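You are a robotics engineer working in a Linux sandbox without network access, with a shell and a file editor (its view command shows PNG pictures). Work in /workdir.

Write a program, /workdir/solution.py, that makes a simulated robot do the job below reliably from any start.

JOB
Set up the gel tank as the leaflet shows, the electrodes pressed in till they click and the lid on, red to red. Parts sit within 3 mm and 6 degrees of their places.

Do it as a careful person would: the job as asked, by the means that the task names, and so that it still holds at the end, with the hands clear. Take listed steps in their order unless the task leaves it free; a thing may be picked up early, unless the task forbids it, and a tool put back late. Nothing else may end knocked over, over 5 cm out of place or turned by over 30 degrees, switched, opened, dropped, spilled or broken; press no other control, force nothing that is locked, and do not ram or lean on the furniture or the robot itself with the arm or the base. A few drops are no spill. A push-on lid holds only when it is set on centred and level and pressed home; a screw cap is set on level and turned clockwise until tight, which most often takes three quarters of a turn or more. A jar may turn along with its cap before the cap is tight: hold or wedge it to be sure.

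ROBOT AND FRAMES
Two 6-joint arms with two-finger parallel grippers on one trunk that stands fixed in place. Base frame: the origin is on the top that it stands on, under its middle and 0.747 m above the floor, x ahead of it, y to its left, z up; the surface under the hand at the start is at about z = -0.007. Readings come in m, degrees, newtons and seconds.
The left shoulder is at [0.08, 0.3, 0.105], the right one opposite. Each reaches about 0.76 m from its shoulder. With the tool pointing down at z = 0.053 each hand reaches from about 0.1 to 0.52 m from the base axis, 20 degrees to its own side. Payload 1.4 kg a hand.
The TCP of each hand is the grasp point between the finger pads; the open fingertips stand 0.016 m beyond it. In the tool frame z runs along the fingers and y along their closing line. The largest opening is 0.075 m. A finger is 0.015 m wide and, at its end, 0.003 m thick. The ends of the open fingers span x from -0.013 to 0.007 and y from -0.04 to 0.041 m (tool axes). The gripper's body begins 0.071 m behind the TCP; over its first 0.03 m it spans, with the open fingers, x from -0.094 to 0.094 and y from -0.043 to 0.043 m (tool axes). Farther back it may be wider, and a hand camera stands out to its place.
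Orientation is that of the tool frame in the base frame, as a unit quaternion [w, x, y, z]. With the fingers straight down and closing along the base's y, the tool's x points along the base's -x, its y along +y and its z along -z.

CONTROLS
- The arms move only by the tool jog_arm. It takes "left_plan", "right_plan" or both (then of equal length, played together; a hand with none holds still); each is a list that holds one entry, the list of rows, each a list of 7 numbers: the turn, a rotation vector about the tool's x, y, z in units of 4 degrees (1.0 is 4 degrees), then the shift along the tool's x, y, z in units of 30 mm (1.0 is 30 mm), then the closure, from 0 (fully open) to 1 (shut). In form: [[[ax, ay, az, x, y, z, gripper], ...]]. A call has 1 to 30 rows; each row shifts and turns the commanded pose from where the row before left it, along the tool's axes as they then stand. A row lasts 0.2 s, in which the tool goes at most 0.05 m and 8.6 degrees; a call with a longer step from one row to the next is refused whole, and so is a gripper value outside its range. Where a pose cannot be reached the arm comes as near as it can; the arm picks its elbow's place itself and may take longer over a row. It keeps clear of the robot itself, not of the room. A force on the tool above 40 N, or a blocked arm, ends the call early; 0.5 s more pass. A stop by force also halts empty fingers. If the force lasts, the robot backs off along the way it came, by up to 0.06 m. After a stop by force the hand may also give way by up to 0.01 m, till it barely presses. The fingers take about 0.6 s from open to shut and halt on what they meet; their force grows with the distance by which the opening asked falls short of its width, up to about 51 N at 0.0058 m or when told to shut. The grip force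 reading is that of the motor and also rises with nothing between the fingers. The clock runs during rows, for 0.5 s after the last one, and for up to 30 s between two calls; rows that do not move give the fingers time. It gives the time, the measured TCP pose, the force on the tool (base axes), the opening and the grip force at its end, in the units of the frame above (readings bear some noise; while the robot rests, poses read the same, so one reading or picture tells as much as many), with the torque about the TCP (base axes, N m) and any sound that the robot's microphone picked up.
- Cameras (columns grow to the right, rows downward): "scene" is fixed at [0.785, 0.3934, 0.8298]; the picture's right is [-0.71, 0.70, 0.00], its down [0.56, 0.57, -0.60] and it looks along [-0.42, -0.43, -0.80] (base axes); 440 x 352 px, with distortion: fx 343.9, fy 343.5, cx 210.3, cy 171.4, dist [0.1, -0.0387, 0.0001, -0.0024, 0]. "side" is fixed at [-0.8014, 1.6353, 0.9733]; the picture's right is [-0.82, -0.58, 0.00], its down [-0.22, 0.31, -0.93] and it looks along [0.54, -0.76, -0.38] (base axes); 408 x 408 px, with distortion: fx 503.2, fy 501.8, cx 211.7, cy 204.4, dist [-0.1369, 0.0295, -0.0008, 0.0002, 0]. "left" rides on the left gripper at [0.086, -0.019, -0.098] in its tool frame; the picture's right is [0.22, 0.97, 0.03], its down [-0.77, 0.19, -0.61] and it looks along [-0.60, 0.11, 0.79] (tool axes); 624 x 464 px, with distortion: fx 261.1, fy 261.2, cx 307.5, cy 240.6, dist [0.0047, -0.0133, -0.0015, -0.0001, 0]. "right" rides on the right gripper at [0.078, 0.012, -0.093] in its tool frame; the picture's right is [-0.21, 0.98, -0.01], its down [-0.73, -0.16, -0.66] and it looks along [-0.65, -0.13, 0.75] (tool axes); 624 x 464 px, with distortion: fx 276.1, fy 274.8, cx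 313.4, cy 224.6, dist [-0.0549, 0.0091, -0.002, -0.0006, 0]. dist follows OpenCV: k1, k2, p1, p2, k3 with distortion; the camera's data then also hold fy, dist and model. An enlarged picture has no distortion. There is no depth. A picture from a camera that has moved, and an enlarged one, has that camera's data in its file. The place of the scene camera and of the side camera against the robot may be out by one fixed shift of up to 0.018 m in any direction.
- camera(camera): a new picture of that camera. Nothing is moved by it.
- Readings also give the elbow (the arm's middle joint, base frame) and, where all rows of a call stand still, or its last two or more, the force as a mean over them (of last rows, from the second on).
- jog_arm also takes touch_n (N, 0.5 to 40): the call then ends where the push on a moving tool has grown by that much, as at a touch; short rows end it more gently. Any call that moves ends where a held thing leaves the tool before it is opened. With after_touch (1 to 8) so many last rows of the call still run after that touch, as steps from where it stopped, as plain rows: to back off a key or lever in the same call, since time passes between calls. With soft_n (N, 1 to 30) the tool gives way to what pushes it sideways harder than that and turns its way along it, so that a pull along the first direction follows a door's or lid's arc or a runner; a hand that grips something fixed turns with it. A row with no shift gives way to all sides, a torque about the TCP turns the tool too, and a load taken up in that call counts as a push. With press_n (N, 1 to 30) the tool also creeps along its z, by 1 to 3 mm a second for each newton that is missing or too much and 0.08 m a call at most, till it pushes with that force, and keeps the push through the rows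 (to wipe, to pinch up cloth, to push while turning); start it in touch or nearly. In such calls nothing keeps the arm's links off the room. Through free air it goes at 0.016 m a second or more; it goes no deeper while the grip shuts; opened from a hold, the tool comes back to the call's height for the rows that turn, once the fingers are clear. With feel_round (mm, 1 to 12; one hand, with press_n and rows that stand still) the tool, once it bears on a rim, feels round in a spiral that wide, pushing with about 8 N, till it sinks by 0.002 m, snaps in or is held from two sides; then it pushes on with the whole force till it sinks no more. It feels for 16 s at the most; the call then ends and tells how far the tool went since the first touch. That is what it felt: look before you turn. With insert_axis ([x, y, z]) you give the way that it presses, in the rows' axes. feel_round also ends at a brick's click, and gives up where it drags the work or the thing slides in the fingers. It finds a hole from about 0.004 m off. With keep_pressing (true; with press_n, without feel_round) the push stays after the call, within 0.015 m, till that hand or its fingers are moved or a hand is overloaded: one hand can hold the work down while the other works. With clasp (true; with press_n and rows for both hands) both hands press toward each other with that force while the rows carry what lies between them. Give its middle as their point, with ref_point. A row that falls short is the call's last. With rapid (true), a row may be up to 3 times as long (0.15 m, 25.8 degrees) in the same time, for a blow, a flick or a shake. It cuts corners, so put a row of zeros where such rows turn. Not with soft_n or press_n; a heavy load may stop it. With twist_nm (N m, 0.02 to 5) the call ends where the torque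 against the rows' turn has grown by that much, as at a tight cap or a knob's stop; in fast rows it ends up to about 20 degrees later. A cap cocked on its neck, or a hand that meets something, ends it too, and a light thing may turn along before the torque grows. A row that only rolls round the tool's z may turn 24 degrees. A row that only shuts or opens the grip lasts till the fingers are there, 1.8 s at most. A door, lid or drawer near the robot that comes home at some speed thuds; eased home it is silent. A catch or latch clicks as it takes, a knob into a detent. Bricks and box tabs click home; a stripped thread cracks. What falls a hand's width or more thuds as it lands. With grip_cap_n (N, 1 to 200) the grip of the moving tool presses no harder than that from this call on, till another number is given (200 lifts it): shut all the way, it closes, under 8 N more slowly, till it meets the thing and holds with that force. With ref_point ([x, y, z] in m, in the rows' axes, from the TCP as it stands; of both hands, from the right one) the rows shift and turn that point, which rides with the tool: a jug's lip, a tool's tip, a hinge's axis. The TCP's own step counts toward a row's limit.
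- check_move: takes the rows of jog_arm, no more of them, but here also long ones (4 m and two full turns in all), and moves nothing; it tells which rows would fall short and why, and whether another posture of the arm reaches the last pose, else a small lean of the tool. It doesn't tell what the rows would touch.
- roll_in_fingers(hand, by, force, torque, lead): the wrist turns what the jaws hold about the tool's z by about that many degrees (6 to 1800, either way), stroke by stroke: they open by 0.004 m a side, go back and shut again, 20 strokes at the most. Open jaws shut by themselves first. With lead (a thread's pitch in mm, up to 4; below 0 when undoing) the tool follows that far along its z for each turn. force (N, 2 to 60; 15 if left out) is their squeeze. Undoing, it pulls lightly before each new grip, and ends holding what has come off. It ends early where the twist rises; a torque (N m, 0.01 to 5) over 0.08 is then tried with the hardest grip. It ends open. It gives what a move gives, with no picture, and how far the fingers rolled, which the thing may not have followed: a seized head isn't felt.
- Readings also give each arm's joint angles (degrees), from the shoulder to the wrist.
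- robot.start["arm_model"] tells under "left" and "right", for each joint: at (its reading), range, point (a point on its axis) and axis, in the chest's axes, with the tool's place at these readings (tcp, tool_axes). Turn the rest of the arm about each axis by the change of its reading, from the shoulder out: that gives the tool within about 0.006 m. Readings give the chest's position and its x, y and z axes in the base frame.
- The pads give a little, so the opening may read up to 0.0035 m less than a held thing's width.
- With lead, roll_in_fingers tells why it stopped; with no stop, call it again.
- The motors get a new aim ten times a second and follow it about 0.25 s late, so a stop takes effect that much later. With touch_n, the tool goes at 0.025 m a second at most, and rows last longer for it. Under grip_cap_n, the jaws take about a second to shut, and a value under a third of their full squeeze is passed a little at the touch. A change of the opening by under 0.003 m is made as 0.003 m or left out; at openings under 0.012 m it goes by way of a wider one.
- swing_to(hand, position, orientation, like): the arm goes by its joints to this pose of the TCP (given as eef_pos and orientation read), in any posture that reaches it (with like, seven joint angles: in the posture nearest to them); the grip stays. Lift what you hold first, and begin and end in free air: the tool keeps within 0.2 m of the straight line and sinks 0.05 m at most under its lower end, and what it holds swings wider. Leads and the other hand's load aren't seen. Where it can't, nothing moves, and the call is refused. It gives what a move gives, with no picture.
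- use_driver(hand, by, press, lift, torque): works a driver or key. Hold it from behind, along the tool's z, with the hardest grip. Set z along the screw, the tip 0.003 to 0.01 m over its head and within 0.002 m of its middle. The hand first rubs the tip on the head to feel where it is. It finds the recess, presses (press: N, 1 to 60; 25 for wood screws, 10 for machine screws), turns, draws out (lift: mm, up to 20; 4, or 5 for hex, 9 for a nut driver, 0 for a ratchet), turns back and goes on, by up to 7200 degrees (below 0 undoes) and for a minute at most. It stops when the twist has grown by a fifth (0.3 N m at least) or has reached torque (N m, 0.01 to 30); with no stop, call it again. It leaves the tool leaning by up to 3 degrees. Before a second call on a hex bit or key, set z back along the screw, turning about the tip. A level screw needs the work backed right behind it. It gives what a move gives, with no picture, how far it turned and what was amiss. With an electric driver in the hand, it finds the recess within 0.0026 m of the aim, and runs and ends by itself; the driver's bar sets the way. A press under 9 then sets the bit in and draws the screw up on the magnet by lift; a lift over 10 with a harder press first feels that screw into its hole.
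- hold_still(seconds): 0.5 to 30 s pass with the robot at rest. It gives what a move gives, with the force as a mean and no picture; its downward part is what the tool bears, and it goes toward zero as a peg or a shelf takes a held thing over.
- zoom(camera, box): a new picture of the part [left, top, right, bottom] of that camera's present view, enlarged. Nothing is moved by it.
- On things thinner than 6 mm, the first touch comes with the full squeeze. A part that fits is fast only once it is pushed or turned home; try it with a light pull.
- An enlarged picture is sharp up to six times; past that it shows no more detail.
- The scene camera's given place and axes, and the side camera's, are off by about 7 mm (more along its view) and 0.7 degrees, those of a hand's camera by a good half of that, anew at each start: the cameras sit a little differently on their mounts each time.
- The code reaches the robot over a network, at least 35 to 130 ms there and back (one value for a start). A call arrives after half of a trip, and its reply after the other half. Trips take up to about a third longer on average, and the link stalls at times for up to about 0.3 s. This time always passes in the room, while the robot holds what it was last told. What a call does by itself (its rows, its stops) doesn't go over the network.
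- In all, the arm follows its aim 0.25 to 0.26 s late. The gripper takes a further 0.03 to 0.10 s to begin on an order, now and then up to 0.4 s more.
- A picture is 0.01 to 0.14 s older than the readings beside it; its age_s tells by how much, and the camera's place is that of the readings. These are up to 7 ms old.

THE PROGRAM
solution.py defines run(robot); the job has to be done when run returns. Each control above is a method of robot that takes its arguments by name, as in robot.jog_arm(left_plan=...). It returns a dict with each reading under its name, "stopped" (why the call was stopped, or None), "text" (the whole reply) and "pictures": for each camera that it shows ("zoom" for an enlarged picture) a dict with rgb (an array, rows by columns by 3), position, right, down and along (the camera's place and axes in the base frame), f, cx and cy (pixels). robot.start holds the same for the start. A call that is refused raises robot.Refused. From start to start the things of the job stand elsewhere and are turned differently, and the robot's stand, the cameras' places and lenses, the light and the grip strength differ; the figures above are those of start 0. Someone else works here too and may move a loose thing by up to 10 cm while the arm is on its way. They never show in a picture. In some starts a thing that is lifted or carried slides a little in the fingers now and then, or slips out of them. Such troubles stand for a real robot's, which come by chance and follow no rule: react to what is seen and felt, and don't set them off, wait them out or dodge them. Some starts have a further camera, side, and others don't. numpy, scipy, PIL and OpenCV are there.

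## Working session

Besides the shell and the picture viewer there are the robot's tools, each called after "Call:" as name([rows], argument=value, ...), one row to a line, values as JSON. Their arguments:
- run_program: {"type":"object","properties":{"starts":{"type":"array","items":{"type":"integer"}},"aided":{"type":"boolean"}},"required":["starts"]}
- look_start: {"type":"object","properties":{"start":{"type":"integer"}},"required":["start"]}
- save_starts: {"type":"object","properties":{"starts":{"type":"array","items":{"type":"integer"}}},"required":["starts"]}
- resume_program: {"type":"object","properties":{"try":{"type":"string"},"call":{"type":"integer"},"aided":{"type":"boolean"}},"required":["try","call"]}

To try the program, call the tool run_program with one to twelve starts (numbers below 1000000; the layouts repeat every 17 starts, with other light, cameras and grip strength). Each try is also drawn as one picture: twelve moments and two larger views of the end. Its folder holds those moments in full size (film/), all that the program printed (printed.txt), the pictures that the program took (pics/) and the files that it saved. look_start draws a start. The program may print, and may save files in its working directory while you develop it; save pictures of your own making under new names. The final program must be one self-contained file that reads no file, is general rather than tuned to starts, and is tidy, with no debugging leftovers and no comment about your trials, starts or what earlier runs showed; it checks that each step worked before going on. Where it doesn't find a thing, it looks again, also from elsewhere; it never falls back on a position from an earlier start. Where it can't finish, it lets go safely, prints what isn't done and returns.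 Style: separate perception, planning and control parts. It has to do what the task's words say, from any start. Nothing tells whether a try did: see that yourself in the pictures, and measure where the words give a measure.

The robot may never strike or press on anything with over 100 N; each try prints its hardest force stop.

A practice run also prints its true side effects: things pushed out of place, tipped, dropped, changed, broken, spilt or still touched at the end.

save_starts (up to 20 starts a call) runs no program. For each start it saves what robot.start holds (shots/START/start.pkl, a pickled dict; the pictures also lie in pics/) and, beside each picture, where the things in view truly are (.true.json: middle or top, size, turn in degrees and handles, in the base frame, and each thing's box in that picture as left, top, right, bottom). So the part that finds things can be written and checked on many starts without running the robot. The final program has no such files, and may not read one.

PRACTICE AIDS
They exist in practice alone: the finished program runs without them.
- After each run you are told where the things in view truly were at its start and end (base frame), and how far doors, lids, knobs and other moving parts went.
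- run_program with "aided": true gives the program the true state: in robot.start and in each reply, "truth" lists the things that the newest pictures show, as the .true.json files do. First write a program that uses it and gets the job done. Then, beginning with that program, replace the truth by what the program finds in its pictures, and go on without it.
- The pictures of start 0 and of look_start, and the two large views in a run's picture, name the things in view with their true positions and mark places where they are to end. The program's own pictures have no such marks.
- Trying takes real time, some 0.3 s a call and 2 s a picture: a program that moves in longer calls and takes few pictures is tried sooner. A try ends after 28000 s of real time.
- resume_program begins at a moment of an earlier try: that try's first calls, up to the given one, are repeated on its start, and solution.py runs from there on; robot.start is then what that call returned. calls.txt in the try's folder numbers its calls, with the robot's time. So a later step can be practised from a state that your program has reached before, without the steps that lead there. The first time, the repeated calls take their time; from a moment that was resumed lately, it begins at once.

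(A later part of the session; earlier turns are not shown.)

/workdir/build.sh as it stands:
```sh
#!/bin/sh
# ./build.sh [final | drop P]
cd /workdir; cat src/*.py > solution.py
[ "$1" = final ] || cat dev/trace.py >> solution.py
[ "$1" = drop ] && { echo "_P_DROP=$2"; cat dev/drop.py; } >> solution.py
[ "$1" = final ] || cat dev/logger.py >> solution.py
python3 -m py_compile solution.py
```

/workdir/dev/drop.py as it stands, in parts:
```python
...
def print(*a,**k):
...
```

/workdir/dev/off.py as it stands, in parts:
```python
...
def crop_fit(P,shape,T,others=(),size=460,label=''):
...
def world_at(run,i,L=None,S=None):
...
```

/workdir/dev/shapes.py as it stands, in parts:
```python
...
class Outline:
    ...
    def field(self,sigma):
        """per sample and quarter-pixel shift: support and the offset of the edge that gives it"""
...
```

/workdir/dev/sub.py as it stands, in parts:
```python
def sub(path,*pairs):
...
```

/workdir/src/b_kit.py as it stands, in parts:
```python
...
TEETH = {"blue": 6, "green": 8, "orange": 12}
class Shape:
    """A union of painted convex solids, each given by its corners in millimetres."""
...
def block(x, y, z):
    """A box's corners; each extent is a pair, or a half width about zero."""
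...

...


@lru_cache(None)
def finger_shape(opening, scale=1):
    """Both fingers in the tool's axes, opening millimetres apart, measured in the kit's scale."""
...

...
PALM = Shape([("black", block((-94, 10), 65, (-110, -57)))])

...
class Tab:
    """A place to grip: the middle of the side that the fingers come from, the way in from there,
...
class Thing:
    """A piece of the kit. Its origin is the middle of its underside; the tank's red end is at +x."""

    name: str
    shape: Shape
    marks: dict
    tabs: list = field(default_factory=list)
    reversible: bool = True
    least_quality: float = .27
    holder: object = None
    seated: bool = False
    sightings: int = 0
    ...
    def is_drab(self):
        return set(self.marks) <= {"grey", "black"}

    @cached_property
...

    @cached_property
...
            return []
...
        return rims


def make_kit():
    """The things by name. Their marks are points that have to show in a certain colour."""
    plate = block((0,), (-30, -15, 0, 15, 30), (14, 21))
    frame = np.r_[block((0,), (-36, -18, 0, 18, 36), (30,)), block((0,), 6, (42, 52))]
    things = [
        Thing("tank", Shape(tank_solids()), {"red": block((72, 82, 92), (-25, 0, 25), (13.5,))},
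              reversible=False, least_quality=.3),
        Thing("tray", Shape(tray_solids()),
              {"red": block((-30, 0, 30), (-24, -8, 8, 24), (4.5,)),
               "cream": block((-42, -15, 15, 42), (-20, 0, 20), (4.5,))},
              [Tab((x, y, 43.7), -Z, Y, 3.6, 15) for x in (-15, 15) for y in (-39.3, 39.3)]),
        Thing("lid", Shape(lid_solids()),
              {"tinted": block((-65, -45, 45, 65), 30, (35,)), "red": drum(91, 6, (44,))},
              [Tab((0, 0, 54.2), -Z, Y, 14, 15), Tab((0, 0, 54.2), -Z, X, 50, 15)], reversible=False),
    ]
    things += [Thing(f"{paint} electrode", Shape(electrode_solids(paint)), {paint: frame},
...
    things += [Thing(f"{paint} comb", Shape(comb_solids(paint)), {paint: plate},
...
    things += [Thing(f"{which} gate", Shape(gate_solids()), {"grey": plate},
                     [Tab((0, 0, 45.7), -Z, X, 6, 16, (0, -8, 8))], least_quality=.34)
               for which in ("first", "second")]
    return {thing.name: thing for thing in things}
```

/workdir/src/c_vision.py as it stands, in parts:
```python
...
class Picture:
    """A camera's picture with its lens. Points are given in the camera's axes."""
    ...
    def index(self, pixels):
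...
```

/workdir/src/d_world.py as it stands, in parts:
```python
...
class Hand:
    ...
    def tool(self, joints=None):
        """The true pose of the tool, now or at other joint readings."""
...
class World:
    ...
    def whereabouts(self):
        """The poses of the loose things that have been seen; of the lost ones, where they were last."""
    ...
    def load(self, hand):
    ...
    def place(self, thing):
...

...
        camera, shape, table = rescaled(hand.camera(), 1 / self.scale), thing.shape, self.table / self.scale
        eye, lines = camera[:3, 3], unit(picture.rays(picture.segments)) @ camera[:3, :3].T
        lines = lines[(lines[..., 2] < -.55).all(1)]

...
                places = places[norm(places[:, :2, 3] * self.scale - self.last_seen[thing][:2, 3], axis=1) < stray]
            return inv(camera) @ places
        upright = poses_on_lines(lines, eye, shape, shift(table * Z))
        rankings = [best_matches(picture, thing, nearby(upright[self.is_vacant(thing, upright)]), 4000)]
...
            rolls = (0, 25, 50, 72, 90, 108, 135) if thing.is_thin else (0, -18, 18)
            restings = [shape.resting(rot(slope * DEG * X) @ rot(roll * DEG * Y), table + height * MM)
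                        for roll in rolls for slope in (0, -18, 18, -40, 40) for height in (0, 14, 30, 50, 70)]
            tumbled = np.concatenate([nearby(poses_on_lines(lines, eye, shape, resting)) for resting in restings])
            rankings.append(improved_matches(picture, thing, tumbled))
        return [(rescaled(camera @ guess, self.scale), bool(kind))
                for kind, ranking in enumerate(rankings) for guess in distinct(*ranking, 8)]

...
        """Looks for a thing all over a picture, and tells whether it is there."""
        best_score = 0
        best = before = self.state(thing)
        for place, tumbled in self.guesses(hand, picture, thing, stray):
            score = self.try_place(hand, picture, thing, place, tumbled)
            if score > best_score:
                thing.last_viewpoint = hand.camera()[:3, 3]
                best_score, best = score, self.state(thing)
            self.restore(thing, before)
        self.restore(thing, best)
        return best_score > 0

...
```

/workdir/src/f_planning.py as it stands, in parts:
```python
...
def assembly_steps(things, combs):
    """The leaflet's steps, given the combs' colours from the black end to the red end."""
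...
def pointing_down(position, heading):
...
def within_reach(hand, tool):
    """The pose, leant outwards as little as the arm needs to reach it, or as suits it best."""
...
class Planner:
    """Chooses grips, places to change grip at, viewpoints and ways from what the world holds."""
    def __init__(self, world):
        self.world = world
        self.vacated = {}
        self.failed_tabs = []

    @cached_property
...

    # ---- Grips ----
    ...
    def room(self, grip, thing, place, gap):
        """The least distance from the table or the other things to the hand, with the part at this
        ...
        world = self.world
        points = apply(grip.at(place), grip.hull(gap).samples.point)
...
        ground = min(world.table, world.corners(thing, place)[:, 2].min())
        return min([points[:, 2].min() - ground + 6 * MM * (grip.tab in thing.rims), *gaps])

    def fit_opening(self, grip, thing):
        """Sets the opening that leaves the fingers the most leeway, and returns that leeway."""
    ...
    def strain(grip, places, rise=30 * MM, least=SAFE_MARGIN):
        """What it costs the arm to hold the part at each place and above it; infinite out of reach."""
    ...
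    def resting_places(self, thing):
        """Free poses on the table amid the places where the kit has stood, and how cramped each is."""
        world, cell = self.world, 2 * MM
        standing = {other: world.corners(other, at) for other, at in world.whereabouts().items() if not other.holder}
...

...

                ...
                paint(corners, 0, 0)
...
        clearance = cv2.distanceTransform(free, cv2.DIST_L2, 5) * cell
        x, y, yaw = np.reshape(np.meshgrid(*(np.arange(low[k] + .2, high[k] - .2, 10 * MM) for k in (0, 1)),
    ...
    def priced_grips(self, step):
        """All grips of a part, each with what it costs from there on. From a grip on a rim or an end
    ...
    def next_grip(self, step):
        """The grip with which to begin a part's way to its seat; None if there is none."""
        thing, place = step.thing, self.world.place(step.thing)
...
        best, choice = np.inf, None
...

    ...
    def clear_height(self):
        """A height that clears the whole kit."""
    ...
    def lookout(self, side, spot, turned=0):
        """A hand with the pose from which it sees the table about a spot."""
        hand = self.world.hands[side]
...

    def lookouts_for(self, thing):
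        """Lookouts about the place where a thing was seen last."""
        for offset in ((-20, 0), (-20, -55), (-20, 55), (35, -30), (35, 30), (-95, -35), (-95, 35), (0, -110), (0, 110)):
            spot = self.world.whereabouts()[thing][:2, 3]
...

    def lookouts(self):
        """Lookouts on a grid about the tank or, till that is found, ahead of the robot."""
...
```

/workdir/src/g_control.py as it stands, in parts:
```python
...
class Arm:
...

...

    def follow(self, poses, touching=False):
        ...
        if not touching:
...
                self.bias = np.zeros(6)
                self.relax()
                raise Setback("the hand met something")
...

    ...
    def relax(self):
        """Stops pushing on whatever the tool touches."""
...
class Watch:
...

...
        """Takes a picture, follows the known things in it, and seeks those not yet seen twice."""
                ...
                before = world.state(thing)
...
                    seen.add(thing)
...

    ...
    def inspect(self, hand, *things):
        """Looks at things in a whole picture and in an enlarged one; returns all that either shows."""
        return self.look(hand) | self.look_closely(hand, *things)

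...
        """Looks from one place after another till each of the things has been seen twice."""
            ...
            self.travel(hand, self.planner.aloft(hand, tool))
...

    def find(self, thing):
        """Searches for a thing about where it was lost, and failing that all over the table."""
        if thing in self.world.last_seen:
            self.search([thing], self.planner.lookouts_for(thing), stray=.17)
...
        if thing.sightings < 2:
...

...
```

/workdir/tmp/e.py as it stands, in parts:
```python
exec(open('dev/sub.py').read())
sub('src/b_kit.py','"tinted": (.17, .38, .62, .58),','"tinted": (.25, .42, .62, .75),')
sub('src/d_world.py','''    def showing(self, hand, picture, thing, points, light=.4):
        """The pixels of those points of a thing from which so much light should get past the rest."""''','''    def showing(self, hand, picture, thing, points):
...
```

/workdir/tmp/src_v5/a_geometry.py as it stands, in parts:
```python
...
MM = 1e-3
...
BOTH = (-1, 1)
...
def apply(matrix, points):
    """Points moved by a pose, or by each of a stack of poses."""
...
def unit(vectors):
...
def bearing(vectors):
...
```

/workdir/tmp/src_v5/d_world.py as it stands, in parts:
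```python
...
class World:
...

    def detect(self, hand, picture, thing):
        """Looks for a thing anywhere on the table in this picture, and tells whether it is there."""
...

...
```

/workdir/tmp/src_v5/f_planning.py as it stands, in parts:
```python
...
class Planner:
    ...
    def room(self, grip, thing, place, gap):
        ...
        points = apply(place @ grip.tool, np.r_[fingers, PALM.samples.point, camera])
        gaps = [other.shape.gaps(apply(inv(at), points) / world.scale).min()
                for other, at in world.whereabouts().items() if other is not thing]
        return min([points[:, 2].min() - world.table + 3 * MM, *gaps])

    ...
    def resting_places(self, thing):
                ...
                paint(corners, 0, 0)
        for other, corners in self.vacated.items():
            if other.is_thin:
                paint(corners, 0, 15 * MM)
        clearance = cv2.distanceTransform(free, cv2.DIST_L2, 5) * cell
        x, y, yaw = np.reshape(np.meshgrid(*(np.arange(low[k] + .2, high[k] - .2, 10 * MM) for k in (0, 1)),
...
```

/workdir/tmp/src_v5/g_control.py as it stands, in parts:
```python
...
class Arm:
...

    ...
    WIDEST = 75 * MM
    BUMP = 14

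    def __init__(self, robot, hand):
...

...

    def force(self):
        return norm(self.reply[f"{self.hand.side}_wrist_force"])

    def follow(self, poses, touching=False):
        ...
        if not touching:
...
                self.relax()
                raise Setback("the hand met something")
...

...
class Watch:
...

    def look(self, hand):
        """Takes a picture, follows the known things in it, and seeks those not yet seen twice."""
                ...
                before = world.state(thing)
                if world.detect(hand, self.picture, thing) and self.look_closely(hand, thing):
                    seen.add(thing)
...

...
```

View /workdir/tmp/m.png

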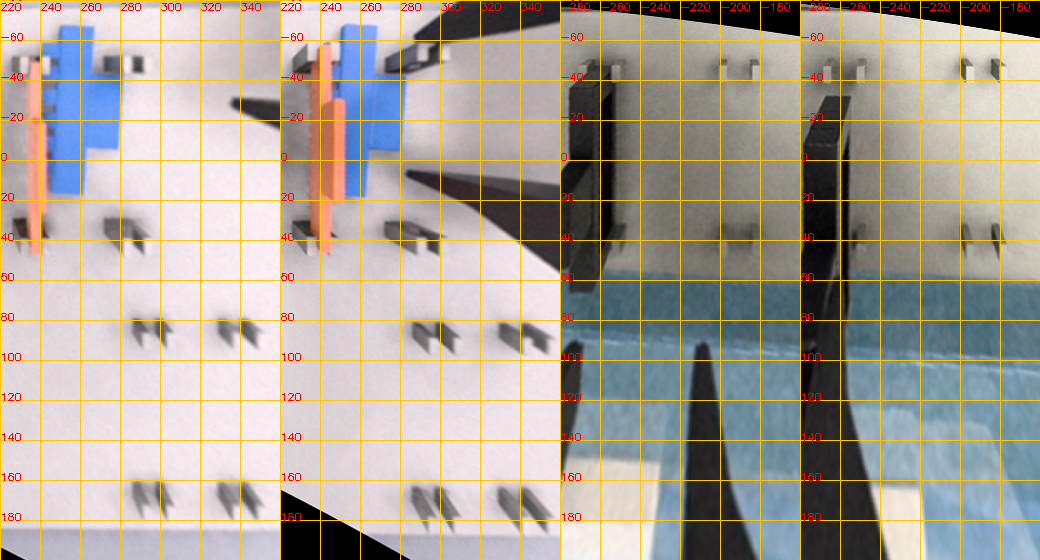

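```bash
cd /workdir && export OMP_NUM_THREADS=1 && python3 - <<'EOF'
exec(open('dev/sub.py').read())
s=open('src/b_kit.py').read()
a,b=s.index('def plate_grips'),s.index('def make_kit')
open('src/b_kit.py','w').write(s[:a]+s[b:])
sub('src/b_kit.py',
'''    rims: list = field(default_factory=list)
    ends: list = field(default_factory=list)
''','',
'''the tank's red end is at +x.
    It is seated by its tabs. A thin part that has fallen over is picked up by its rims, and the
    other hand holds it by one of its ends while the grip is changed."""''','''the tank's red end is at +x."""''',
'''        return set(self.marks) <= {"grey", "black"}
''','''        return set(self.marks) <= {"grey", "black"}

    @cached_property
    def ends(self):
        """Where one hand can hold a thin part while the other changes its grip."""
        thickness = 2 * self.shape.high[0] / MM
        return [Tab((0, side * 41.3, 16.5), -side * Y, X, thickness, 11) for side in BOTH if self.is_thin]

    @cached_property
    def rims(self):
        """Where a thin part that lies flat can be taken by its edges: across a strip as wide as a finger."""
        if not self.is_thin:
            return []
        half, top, rims = self.shape.high[0] / MM, self.tabs[0].top[2], []
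        strips = [(Y, side * y, Z) for y in (9, 27, 34, 41) for side in BOTH] + [(Z, top - 8, Y), (Z, top - 2, Y)]
        for along, at, closing in strips:
            span = np.concatenate([corners @ closing for _, corners in self.shape.drawing
                                   if min(corners @ along) - 6.5 < at < max(corners @ along) + 6.5])
            middle = at * along + (span.min() + span.max()) / 2 * closing
            rims += [Tab(middle + side * half * X, -side * X, closing, np.ptp(span), 2 * half) for side in BOTH]
        return rims
''',
'''*plate_grips(Tab((0, 0, 57.4), -Z, X, 10, 17), 25, 2.3, 34), least_quality=.38)
               for paint in ("red", "black")]''','''[Tab((0, 0, 57.4), -Z, X, 10, 17)], least_quality=.38) for paint in ("red", "black")]''',
'''*plate_grips(Tab((0, 0, 39.7), -Z, X, 4, 14, (0, -8, 8)), 35.2, 0, 24))
               for paint in TEETH]''','''[Tab((0, 0, 39.7), -Z, X, 4, 14, (0, -8, 8))]) for paint in TEETH]''',
'''*plate_grips(Tab((0, 0, 45.7), -Z, X, 6, 16, (0, -8, 8)), 35.4, 2.1, 28), least''','''[Tab((0, 0, 45.7), -Z, X, 6, 16, (0, -8, 8))], least''',
'''@lru_cache(None)
def finger_shape''','''def rack_solids():
    """The posts of the racks on the kit's board, in the axes of the tank as it is laid out."""
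    racks = [((-255, -190), -7, 9.5, 11), ((185, 230, 275), -7.5, 6.5, 22), ((291, 333), 122, 7.5, 14)]
    return [("white", block(half, 3, (0, height)) + (x, y + side * 40.5, 0))
            for row, y, half, height in racks for x in row for side in BOTH]


@lru_cache(None)
def finger_shape''',
'''PALM = Shape(''','''RACKS = Shape(rack_solids())
PALM = Shape(''')

sub('src/d_world.py',
'''    def guesses(self, hand, picture, thing):
        """Poses in which the picture may show a thing, and whether it is tumbled in each. A thing
        that was lost is near where it was last; a part may then lie anyhow, and on other things."""''',
'''    def guesses(self, hand, picture, thing, stray):
        """Poses in which the picture may show a thing, and whether it is tumbled in each. Given how
        far a part may have strayed from where it was lost, it may also lie anyhow, and on other things."""''',
'''        def nearby(places, radius):
            if thing in self.last_seen:
''','''        def nearby(places):
            if stray and thing in self.last_seen:
''','axis=1) < radius]','axis=1) < stray]','upright)], .2), 4000)]','upright)]), 4000)]','resting), .12) for','resting)) for',
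'if thing.tabs and thing in self.last_seen:','if thing.tabs and stray:',
'def detect(self, hand, picture, thing):','def detect(self, hand, picture, thing, stray=0):','self.guesses(hand, picture, thing):','self.guesses(hand, picture, thing, stray):')

sub('src/f_planning.py',
'''        self.failed_tabs = []
''','''        self.failed_tabs = []

    @cached_property
    def board(self):
        """The pose of the racks, which is that of the tank before the first part is taken."""
        return self.world.place(self.world.tank)
''',
'''        gaps = [other.shape.gaps(apply(inv(at), points) / world.scale).min()
                for other, at in world.whereabouts().items() if other is not thing]
''','''        obstacles = [(other.shape, at) for other, at in world.whereabouts().items() if other is not thing]
        gaps = [shape.gaps(apply(inv(at), points) / world.scale).min() for shape, at in [(RACKS, self.board), *obstacles]]
''',
'''and how cramped each is.
        Where a thin part stood, its rack is taken to be."""''','''and how cramped each is."""''',
'''        for other, corners in self.vacated.items():
            if other.is_thin:
                paint(corners, 0, 15 * MM)
''','''        for post in RACKS.solids:
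            paint(apply(self.board, post * world.scale), 0, 2 * MM)
''',
'''        options = [(cost + self.strain(grip, place), grip) for cost, grip in self.priced_grips(step)
                   if place[2, :3] @ grip.tab.way < -.55]''','''        options = [(cost + self.strain(grip, place) + 10 * slant, grip) for cost, grip in self.priced_grips(step)
                   if (slant := 1 + place[2, :3] @ grip.tab.way) < .45]''',
'''        hand, position = self.world.hands[side], np.r_[spot, self.clear_height() + 40 * MM]
        return hand, within_reach(hand, pointing_down(position, bearing(position - hand.chain.foot) / 2 + turned))
''','''        hand = self.world.hands[side]
        outward = np.r_[spot, 0] - hand.chain.foot
        position = hand.chain.foot + unit(outward) * np.clip(norm(outward), .19, .5) + (self.clear_height() + .04) * Z
        return hand, within_reach(hand, pointing_down(position, bearing(outward) / 2 + turned))
''',
'(-70, -30), (-70, 30), (0, -100), (0, 100)):','(-95, -35), (-95, 35), (0, -110), (0, 110)):')

sub('src/g_control.py',
'''            if self.force() > self.BUMP and norm((poses[-1] - self.hand.tool())[:3, 3]) > 6 * MM:
                self.relax()''','''            if self.is_held_back():
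                self.bias = np.zeros(6)
                self.relax()''',
'''    def force(self):
        return norm(self.reply[f"{self.hand.side}_wrist_force"])
''','''    def is_held_back(self):
        """Whether more force than friction accounts for keeps the tool well off its command."""
        lag = (self.hand.tool(self.aim) - self.hand.tool())[:3, 3]
        return norm(self.reply[f"{self.hand.side}_wrist_force"]) > 11 and norm(lag) > 6 * MM
''','''    BUMP = 14
''','',
'def look(self, hand):','def look(self, hand, sought=(), stray=0):',
'if world.detect(hand, self.picture, thing) and','if world.detect(hand, self.picture, thing, stray * (thing in sought)) and',
'def search(self, things, lookouts):','def search(self, things, lookouts, stray=0):',
'''            self.look(hand)

    def find''','''            self.look(hand, things, stray)

    def find''',
'''self.planner.lookouts_for(thing))
            del self.world.last_seen[thing]
        self.search([thing], self.planner.lookouts())''','''self.planner.lookouts_for(thing), stray=.17)
        self.search([thing], self.planner.lookouts(), stray=1)''')
EOF
./build.sh drop .7
grep -E "forget" runs/021_start4[12]/trace.txt | head -8; ./tr.sh 021_start42 60 160 "move|zoom|grip" 150 | grep -- "orang-" ; ./tr.sh 021_start41 40 96 "move|zoom|grip" 150 | grep -- "tray-"
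cat > tmp/q3.py <<'EOF'
exec(open('dev/off.py').read())
run='021_start41'; L=load(run); S=pickle.load(open(f'runs/{run}/snap.pkl','rb')); ims=[]
for i in (357,358,[j for j in S if isinstance(j,int) and 119<j and L[j][0]=='camera'][0]):
    P=Picture(list(L[i][2]['pictures'].values())[0]); ims.append(crop_fit(P,RACKS,S[i]['things']['tank'],size=620))
cv2.imwrite('tmp/m.png',np.vstack([cv2.copyMakeBorder(im,0,0,0,640-im.shape[1],0) for im in ims]))
W,h,P=world_at(run,353); PL=Planner(W); st=assembly_steps(W.things,list(TEETH))[5]; t=time.process_time()
g=PL.next_grip(st); print(g.hand.side,g.tab,g.cost,g.opening,PL.fit_opening(g,st.thing),time.process_time()-t)
EOF
python3 tmp/q3.py
```

```text
runs/021_start41/trace.txt:70   forget red electrode 5 [290.  20. 106.]
runs/021_start41/trace.txt:85   forget tray 10 [ 468. -298.   -0.]
runs/021_start41/trace.txt:174   forget tray 6 [ 279. -124.  100.]
runs/021_start41/trace.txt:274   forget second gate 26 [ 416. -373.   84.]
runs/021_start41/trace.txt:334   forget blue comb 15 [ 305. -347.  104.]
runs/021_start41/trace.txt:357   forget orange comb 11 [ 282. -348.    6.]
runs/021_start42/trace.txt:93   forget black electrode 6 [264. 106. 103.]
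runs/021_start42/trace.txt:160   forget orange comb 6 [ 307. -310.    3.]
97    look l black-0.53/124 tank+0.50/137(1.4,0.5) lid+0.65/90(0.7,0.2) blue+0.55/18(1.3,3.5) green+0.39/33(4.5,3.5) orang-0.28/85
116    look l tank+0.51/136(3.7,0.4) tray+0.49/115(1.7,0.1) black+0.60/110(0.4,0.4) blue-0.34/30 green-0.28/25 orang-0.29/35 first+0.54/44(7.8,3.1) se
141    look l tank+0.60/151(1.3,1.0) black+0.48/86(4.0,0.4) blue+0.43/39(12.5,6.1) green-0.39/25 orang-0.23/60 first+0.60/45(3.0,4.6) secon+0.59/20(7.
144    look l tank+0.64/168(3.4,0.3) black+0.59/97(1.4,0.4) blue+0.48/42(9.6,6.6) green-0.35/30 orang-0.25/62 first+0.60/49(2.0,3.7) secon+0.60/21(2.9
155    look l tank+0.59/172(0.6,0.4) black+0.63/71(2.0,0.4) blue+0.48/40(3.2,4.9) green-0.30/32 orang-0.26/63 first+0.63/51(4.9,2.0) secon+0.59/22(2.5
158    look l tank+0.55/171(2.1,0.4) black+0.54/60(0.4,1.5) blue+0.47/43(2.1,1.6) green+0.50/57(1.6,0.8) orang-0.29/103
160    look l tank+0.55/172(0.8,0.3) black+0.50/62(1.2,1.3) blue+0.47/44(0.8,1.5) green+0.50/57(1.5,0.8) orang-0.29/103
41    look l tank+0.54/217(3.5,0.5) tray-0.42/100(4.3,0.2) red e+0.58/83(1.5,0.4) black+0.53/54(1.2,0.8) secon+0.64/60(3.5,3.2)
58    look r tank+0.44/208(1.4,0.6) tray-0.31/115(5.7,0.5) lid+0.49/85(1.3,0.5) red e+0.61/112(0.9,0.7) black+0.59/104(0.2,0.5) secon+0.62/24(4.6,24.3
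66    look r tank+0.43/215(1.0,0.4) tray-0.36/116(5.9,0.4) lid+0.52/93(1.0,0.6) red e+0.63/85(1.0,1.0) black+0.60/104(0.6,0.5) secon+0.56/21(8.1,24.3)
78    look l tank+0.51/183(2.8,0.5) tray-0.37/36(3.0,0.9) lid+0.64/97(0.9,0.1) red e+0.57/75(1.3,0.4) black+0.52/70(0.4,0.1) green-0.25/41 first+0.47/
81    look r tank+0.40/207(0.9,0.8) tray-0.39/107(5.0,0.4) lid+0.57/87(1.1,0.4) red e+0.58/91(0.7,0.3) black+0.57/125(0.4,0.9)
85    look r tank+0.43/215(0.5,0.3) tray-0.37/116(5.3,0.3) lid+0.51/87(0.7,0.1) red e+0.59/113(0.7,0.6) black+0.60/105(0.5,0.4) secon+0.60/23(1.4,23.4
right Tab(top=array([ -2. , -41. ,  16.5]), way=array([1., 0., 0.]), closing=array([0., 0., 1.]), thickness=np.float64(15.0), depth=np.float64(4.0), slides=(0,)) 1.44 0.022483584291349383 0.003584448443861188 2.915800099
```

View /workdir/tmp/m.png

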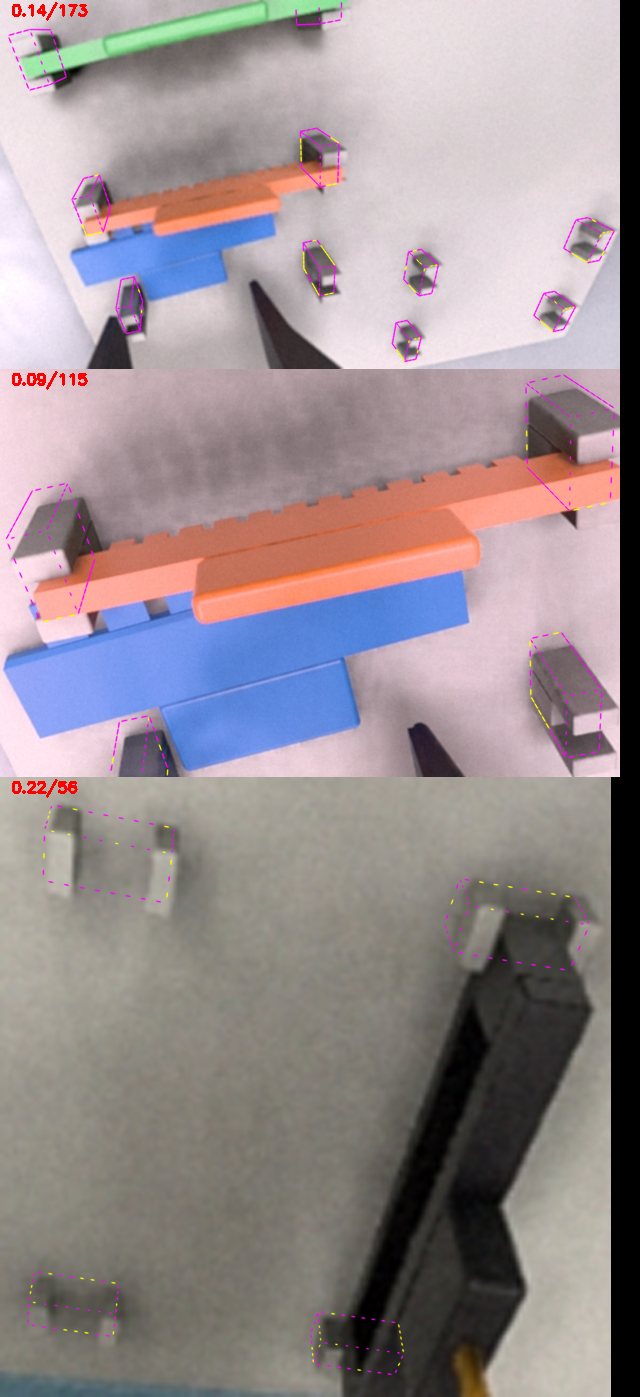

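```bash
cd /workdir && python3 - <<'EOF'
exec(open('dev/sub.py').read())
sub('src/b_kit.py','[((-255, -190), -7, 9.5, 11), ((185, 230, 275), -7.5, 6.5, 22), ((291, 333), 122, 7.5, 14)]','[((-255, -190), -7, 9.5, 13), ((185, 230, 275), -7, 6.5, 25), ((291, 333), 122, 7.5, 15)]')
EOF
./build.sh drop .7
cat > ev.sh <<'EOF'
#!/bin/sh
# ev.sh RUN [from]: events
for d in runs/$1*/; do echo "== $d"; grep -E "DROP|GRASP|Trouble|HOME|BLOCKED|PUT|found" $d/trace.txt | awk -v a=${2:-50} '$1>a' | sed 's/Trouble with the [a-z ]*:/!/; s/  */ /g; s/\(HOME [a-z]*\).*/\1/; s/ electrode//; s/ comb//; s/ gate//' | grep -v '! drop' | cut -c1-70 | tr '\n' ';' | cut -c1-${3:-2500}; echo; done
EOF
chmod +x ev.sh
```

```text
(no output)
```

Call:
run_program(starts=[41,42,43,47], aided=true)

```text
start 41: the program ran to its end; ended at 15 s after 9 calls; force stops 0; side effects: none; picture: runs/022_start41/film.png
truly, at the start (base frame, m): gel tray middle [0.47, -0.299, 0.023], turned 50.0 degrees; casting gate middle [0.416, -0.374, 0.024], turned 111.0 degrees; casting gate middle [0.406, -0.421, 0.024], turned 99.0 degrees; blue gel comb middle [0.282, -0.392, 0.025], turned -88.0 degrees; green gel comb middle [0.279, -0.304, 0.025], turned 92.0 degrees; orange gel comb middle [0.281, -0.348, 0.025], turned 92.0 degrees; gel tank lid middle [0.371, 0.119, 0.029], turned 96.0 degrees; black electrode middle [0.263, 0.122, 0.037], turned -88.0 degrees; red electrode middle [0.266, 0.059, 0.037], turned 92.0 degrees; teal lab t-shirt middle [0.31, 0.395, 0.04], its own corners (two of the hem, then the upper outer ends) [[0.348, 0.494, -0.004], [0.331, 0.462, -0.004], [0.266, 0.491, 0.025], [0.28, 0.49, -0.002]], the middle of its top edge [0.29, 0.336, 0.073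], 12% lying open; gel tank kit board middle [0.333, -0.123, 0.01], turned -88.0 degrees; gel tank leaflet middle [0.602, 0.215, 0.127], turned -84.0 degrees; gel tank middle [0.279, -0.125, 0.026], turned -88.0 degrees
truly, at the end (base frame, m): gel tray middle [0.47, -0.299, 0.023], turned 50.0 degrees; casting gate middle [0.416, -0.374, 0.024], turned 111.0 degrees; casting gate middle [0.406, -0.421, 0.024], turned 99.0 degrees; blue gel comb middle [0.282, -0.392, 0.025], turned -88.0 degrees; green gel comb middle [0.279, -0.304, 0.025], turned 92.0 degrees; orange gel comb middle [0.281, -0.348, 0.025], turned 92.0 degrees; gel tank lid middle [0.371, 0.119, 0.029], turned 96.0 degrees; black electrode middle [0.263, 0.122, 0.037], turned -88.0 degrees; red electrode middle [0.266, 0.059, 0.037], turned 92.0 degrees; gel tank middle [0.279, -0.125, 0.026], turned -88.0 degrees; gel tank kit board middle [0.333, -0.123, 0.01], turned -88.0 degrees; teal lab t-shirt middle [0.31, 0.393, 0.037], its own corners (two of the hem, then the upper outer ends) [[0.348, 0.494, -0.004], [0.331, 0.462, -0.004], [0.266, 0.489, 0.024], [0.28, 0.489, -0.002]], the middle of its top edge [0.291, 0.324, 0.061], 13% lying open; gel tank leaflet middle [0.602, 0.215, 0.127], turned -84.0 degrees
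Traceback (most recent call last):
  File "solution.py", line 2157, in run
    try: _run(_L)
         ~~~~^^^^
  File "solution.py", line 2050, in run
    Assembly(robot).run()
    ~~~~~~~~~~~~~~~~~~~^^
  File "solution.py", line 2062, in g
    try: r=f(*a,**k)
           ~^^^^^^^^
  File "solution.py", line 2040, in run
    self.search(things.values(), itertools.islice(self.planner.lookouts(), 12))
    ~~~~~~~~~~~^^^^^^^^^^^^^^^^^^^^^^^^^^^^^^^^^^^^^^^^^^^^^^^^^^^^^^^^^^^^^^^^
  File "solution.py", line 1790, in search
    self.look(hand, things, stray)
    ~~~~~~~~~^^^^^^^^^^^^^^^^^^^^^
  File "solution.py", line 1761, in look
    if world.detect(hand, self.picture, thing, stray * (thing in sought)) and self.look_closely(hand, thing):
       ~~~~~~~~~~~~^^^^^^^^^^^^^^^^^^^^^^^^^^^^^^^^^^^^^^^^^^^^^^^^^^^^^^
  File "solution.py", line 2065, in g
    if after: after(r,*a,**k)
              ~~~~~^^^^^^^^^^
TypeError: <lambda>() takes 5 positional arguments but 6 were given

calls 10 cpu 1

start 42: the program ran to its end; ended at 15 s after 9 calls; force stops 0; side effects: none; picture: runs/022_start42/film.png
truly, at the start (base frame, m): gel tray middle [0.493, -0.267, 0.021], turned -23.0 degrees; casting gate middle [0.449, -0.393, 0.022], turned -56.0 degrees; casting gate middle [0.461, -0.435, 0.022], turned 98.0 degrees; blue gel comb middle [0.315, -0.395, 0.023], turned -84.0 degrees; green gel comb middle [0.31, -0.343, 0.021], turned 82.0 degrees; orange gel comb middle [0.306, -0.309, 0.023], turned 96.0 degrees; gel tank lid middle [0.374, 0.113, 0.027], turned 98.0 degrees; black electrode middle [0.261, 0.111, 0.035], turned -84.0 degrees; red electrode middle [0.267, 0.049, 0.035], turned 96.0 degrees; teal lab t-shirt middle [0.287,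 0.389, 0.038], its own corners (two of the hem, then the upper outer ends) [[0.318, 0.491, -0.006], [0.304, 0.458, -0.006], [0.237, 0.481, 0.023], [0.251, 0.482, -0.003]], the middle of its top edge [0.272, 0.329, 0.071], 12% lying open; gel tank kit board middle [0.346, -0.126, 0.008], turned -84.0 degrees; gel tank middle [0.294, -0.132, 0.024], turned -84.0 degrees; gel tank leaflet middle [0.601, 0.173, 0.125], turned -83.0 degrees
truly, at the end (base frame, m): gel tray middle [0.493, -0.267, 0.021], turned -23.0 degrees; casting gate middle [0.449, -0.393, 0.022], turned -56.0 degrees; casting gate middle [0.461, -0.435, 0.022], turned 98.0 degrees; blue gel comb middle [0.315, -0.395, 0.023], turned -84.0 degrees; green gel comb middle [0.31, -0.343, 0.021], turned 82.0 degrees; orange gel comb middle [0.306, -0.309, 0.023], turned 96.0 degrees; gel tank lid middle [0.374, 0.113, 0.027], turned 98.0 degrees; black electrode middle [0.261, 0.111, 0.035], turned -84.0 degrees; red electrode middle [0.267, 0.049, 0.035], turned 96.0 degrees; gel tank middle [0.294, -0.132, 0.024], turned -84.0 degrees; gel tank kit board middle [0.346, -0.126, 0.008], turned -84.0 degrees; teal lab t-shirt middle [0.287, 0.389, 0.038], its own corners (two of the hem, then the upper outer ends) [[0.318, 0.491, -0.006], [0.304, 0.458, -0.006], [0.237, 0.481, 0.023], [0.251, 0.482, -0.003]], the middle of its top edge [0.272, 0.329, 0.071], 12% lying open; gel tank leaflet middle [0.601, 0.173, 0.125], turned -83.0 degrees
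Traceback (most recent call last):
  File "solution.py", line 2157, in run
    try: _run(_L)
         ~~~~^^^^
  File "solution.py", line 2050, in run
    Assembly(robot).run()
    ~~~~~~~~~~~~~~~~~~~^^
  File "solution.py", line 2062, in g
    try: r=f(*a,**k)
           ~^^^^^^^^
  File "solution.py", line 2040, in run
    self.search(things.values(), itertools.islice(self.planner.lookouts(), 12))
    ~~~~~~~~~~~^^^^^^^^^^^^^^^^^^^^^^^^^^^^^^^^^^^^^^^^^^^^^^^^^^^^^^^^^^^^^^^^
  File "solution.py", line 1790, in search
    self.look(hand, things, stray)
    ~~~~~~~~~^^^^^^^^^^^^^^^^^^^^^
  File "solution.py", line 1761, in look
    if world.detect(hand, self.picture, thing, stray * (thing in sought)) and self.look_closely(hand, thing):
       ~~~~~~~~~~~~^^^^^^^^^^^^^^^^^^^^^^^^^^^^^^^^^^^^^^^^^^^^^^^^^^^^^^
  File "solution.py", line 2065, in g
    if after: after(r,*a,**k)
              ~~~~~^^^^^^^^^^
TypeError: <lambda>() takes 5 positional arguments but 6 were given

calls 10 cpu 1

start 43: the program ran to its end; ended at 22 s after 11 calls; force stops 0; side effects: none; picture: runs/022_start43/film.png
truly, at the start (base frame, m): gel tray middle [0.496, -0.214, 0.018], turned -59.0 degrees; casting gate middle [0.394, -0.399, 0.022], turned 81.0 degrees; casting gate middle [0.426, -0.438, 0.022], turned -79.0 degrees; blue gel comb middle [0.285, -0.413, 0.023], turned -85.0 degrees; green gel comb middle [0.285, -0.336, 0.019], turned 80.0 degrees; orange gel comb middle [0.263, -0.379, 0.019], turned 104.0 degrees; gel tank lid middle [0.359, 0.083, 0.026], turned 86.0 degrees; black electrode middle [0.243, 0.085, 0.034], turned -85.0 degrees; red electrode middle [0.243, 0.047, 0.034], turned 97.0 degrees; teal lab t-shirt middle [0.275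, 0.366, 0.038], its own corners (two of the hem, then the upper outer ends) [[0.308, 0.467, -0.005], [0.293, 0.435, -0.005], [0.227, 0.46, 0.024], [0.241, 0.46, -0.003]], the middle of its top edge [0.257, 0.303, 0.069], 13% lying open; gel tank leaflet middle [0.562, 0.173, 0.126], turned -77.0 degrees; gel tank kit board middle [0.321, -0.15, 0.008], turned -85.0 degrees; gel tank middle [0.27, -0.154, 0.024], turned -85.0 degrees
truly, at the end (base frame, m): gel tray middle [0.496, -0.214, 0.018], turned -59.0 degrees; casting gate middle [0.394, -0.399, 0.022], turned 81.0 degrees; casting gate middle [0.426, -0.438, 0.022], turned -79.0 degrees; blue gel comb middle [0.285, -0.413, 0.023], turned -85.0 degrees; green gel comb middle [0.285, -0.336, 0.019], turned 80.0 degrees; orange gel comb middle [0.263, -0.379, 0.019], turned 104.0 degrees; gel tank lid middle [0.359, 0.083, 0.026], turned 86.0 degrees; black electrode middle [0.243, 0.085, 0.034], turned -85.0 degrees; red electrode middle [0.243, 0.047, 0.034], turned 97.0 degrees; gel tank middle [0.27, -0.154, 0.024], turned -85.0 degrees; gel tank kit board middle [0.321, -0.15, 0.008], turned -85.0 degrees; teal lab t-shirt middle [0.275, 0.366, 0.038], its own corners (two of the hem, then the upper outer ends) [[0.308, 0.467, -0.005], [0.293, 0.435, -0.005], [0.227, 0.46, 0.024], [0.241, 0.46, -0.003]], the middle of its top edge [0.257, 0.303, 0.069], 13% lying open; gel tank leaflet middle [0.562, 0.173, 0.126], turned -77.0 degrees
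Traceback (most recent call last):
  File "solution.py", line 2157, in run
    try: _run(_L)
         ~~~~^^^^
  File "solution.py", line 2050, in run
    Assembly(robot).run()
    ~~~~~~~~~~~~~~~~~~~^^
  File "solution.py", line 2062, in g
    try: r=f(*a,**k)
           ~^^^^^^^^
  File "solution.py", line 2040, in run
    self.search(things.values(), itertools.islice(self.planner.lookouts(), 12))
    ~~~~~~~~~~~^^^^^^^^^^^^^^^^^^^^^^^^^^^^^^^^^^^^^^^^^^^^^^^^^^^^^^^^^^^^^^^^
  File "solution.py", line 1790, in search
    self.look(hand, things, stray)
    ~~~~~~~~~^^^^^^^^^^^^^^^^^^^^^
  File "solution.py", line 1761, in look
    if world.detect(hand, self.picture, thing, stray * (thing in sought)) and self.look_closely(hand, thing):
       ~~~~~~~~~~~~^^^^^^^^^^^^^^^^^^^^^^^^^^^^^^^^^^^^^^^^^^^^^^^^^^^^^^
  File "solution.py", line 2065, in g
    if after: after(r,*a,**k)
              ~~~~~^^^^^^^^^^
TypeError: <lambda>() takes 5 positional arguments but 6 were given

calls 12 cpu 1

start 47: the program ran to its end; ended at 18 s after 10 calls; force stops 0; side effects: none; picture: runs/022_start47/film.png
truly, at the start (base frame, m): gel tray middle [0.5, -0.296, 0.023], turned 15.0 degrees; casting gate middle [0.384, -0.429, 0.027], turned -65.0 degrees; casting gate middle [0.39, -0.46, 0.027], turned 99.0 degrees; blue gel comb middle [0.282, -0.41, 0.028], turned -88.0 degrees; green gel comb middle [0.28, -0.322, 0.028], turned -89.0 degrees; orange gel comb middle [0.272, -0.352, 0.024], turned 83.0 degrees; gel tank lid middle [0.391, 0.091, 0.031], turned 98.0 degrees; black electrode middle [0.268, 0.106, 0.04], turned -88.0 degrees; red electrode middle [0.269, 0.043, 0.04], turned 92.0 degrees; teal lab t-shirt middle [0.318, 0.378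, 0.042], its own corners (two of the hem, then the upper outer ends) [[0.356, 0.476, -0.002], [0.339, 0.445, -0.002], [0.274, 0.474, 0.028], [0.288, 0.473, 0.001]], the middle of its top edge [0.298, 0.318, 0.075], 13% lying open; gel tank leaflet middle [0.599, 0.188, 0.129], turned -90.0 degrees; small gel pack middle [0.151, -0.623, -0.179]; yellow tube case middle [0.268, -0.562, -0.178], turned -75.0 degrees; teal sample box right side middle [0.279, -0.514, -0.187], turned to 0.0 degrees (shut 90.0, open 0.0); teal sample box inner wall middle [0.14, -0.404, -0.187], turned to 0.0 degrees (shut 90.0, open 0.0); teal sample box front wall middle [0.191, -0.403, -0.187], turned to -0.0 degrees (shut 90.0, open 0.0)
truly, at the end (base frame, m): gel tray middle [0.5, -0.296, 0.023], turned 15.0 degrees; casting gate middle [0.384, -0.429, 0.027], turned -65.0 degrees; casting gate middle [0.39, -0.46, 0.027], turned 99.0 degrees; blue gel comb middle [0.282, -0.41, 0.028], turned -88.0 degrees; green gel comb middle [0.28, -0.322, 0.028], turned -89.0 degrees; orange gel comb middle [0.272, -0.352, 0.024], turned 83.0 degrees; gel tank lid middle [0.391, 0.091, 0.031], turned 98.0 degrees; black electrode middle [0.268, 0.106, 0.04], turned -88.0 degrees; red electrode middle [0.269, 0.043, 0.04], turned 92.0 degrees; gel tank middle [0.281, -0.142, 0.029], turned -88.0 degrees; gel tank kit board middle [0.335, -0.14, 0.012], turned -88.0 degrees; teal lab t-shirt middle [0.317, 0.378, 0.042], its own corners (two of the hem, then the upper outer ends) [[0.356, 0.476, -0.002], [0.339, 0.445, -0.002], [0.274, 0.474, 0.028], [0.288, 0.473, 0.001]], the middle of its top edge [0.297, 0.318, 0.075], 13% lying open; gel tank leaflet middle [0.599, 0.188, 0.129], turned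 -90.0 degrees; teal sample box middle [0.275, -0.4, -0.187], turned -88.0 degrees; teal sample box front wall middle [0.191, -0.403, -0.187], turned to -0.0 degrees (shut 90.0, open 0.0)
truly, parts that move: teal sample box right side turns from 90 (shut) to 0 (open) degrees: 0 at the start, 0 to 0 on the way, 0 at the end; teal sample box inner wall turns from 90 (shut) to 0 (open) degrees: 0 at the start, 0 to 0 on the way, 0 at the end; teal sample box front wall turns from 90 (shut) to 0 (open) degrees: -0 at the start, -0 to -0 on the way, -0 at the end
Traceback (most recent call last):
  File "solution.py", line 2157, in run
    try: _run(_L)
         ~~~~^^^^
  File "solution.py", line 2050, in run
    Assembly(robot).run()
    ~~~~~~~~~~~~~~~~~~~^^
  File "solution.py", line 2062, in g
    try: r=f(*a,**k)
           ~^^^^^^^^
  File "solution.py", line 2040, in run
    self.search(things.values(), itertools.islice(self.planner.lookouts(), 12))
    ~~~~~~~~~~~^^^^^^^^^^^^^^^^^^^^^^^^^^^^^^^^^^^^^^^^^^^^^^^^^^^^^^^^^^^^^^^^
  File "solution.py", line 1790, in search
    self.look(hand, things, stray)
    ~~~~~~~~~^^^^^^^^^^^^^^^^^^^^^
  File "solution.py", line 1761, in look
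    if world.detect(hand, self.picture, thing, stray * (thing in sought)) and self.look_closely(hand, thing):
       ~~~~~~~~~~~~^^^^^^^^^^^^^^^^^^^^^^^^^^^^^^^^^^^^^^^^^^^^^^^^^^^^^^
  File "solution.py", line 2065, in g
    if after: after(r,*a,**k)
              ~~~~~^^^^^^^^^^
TypeError: <lambda>() takes 5 positional arguments but 6 were given

calls 11 cpu 1
```

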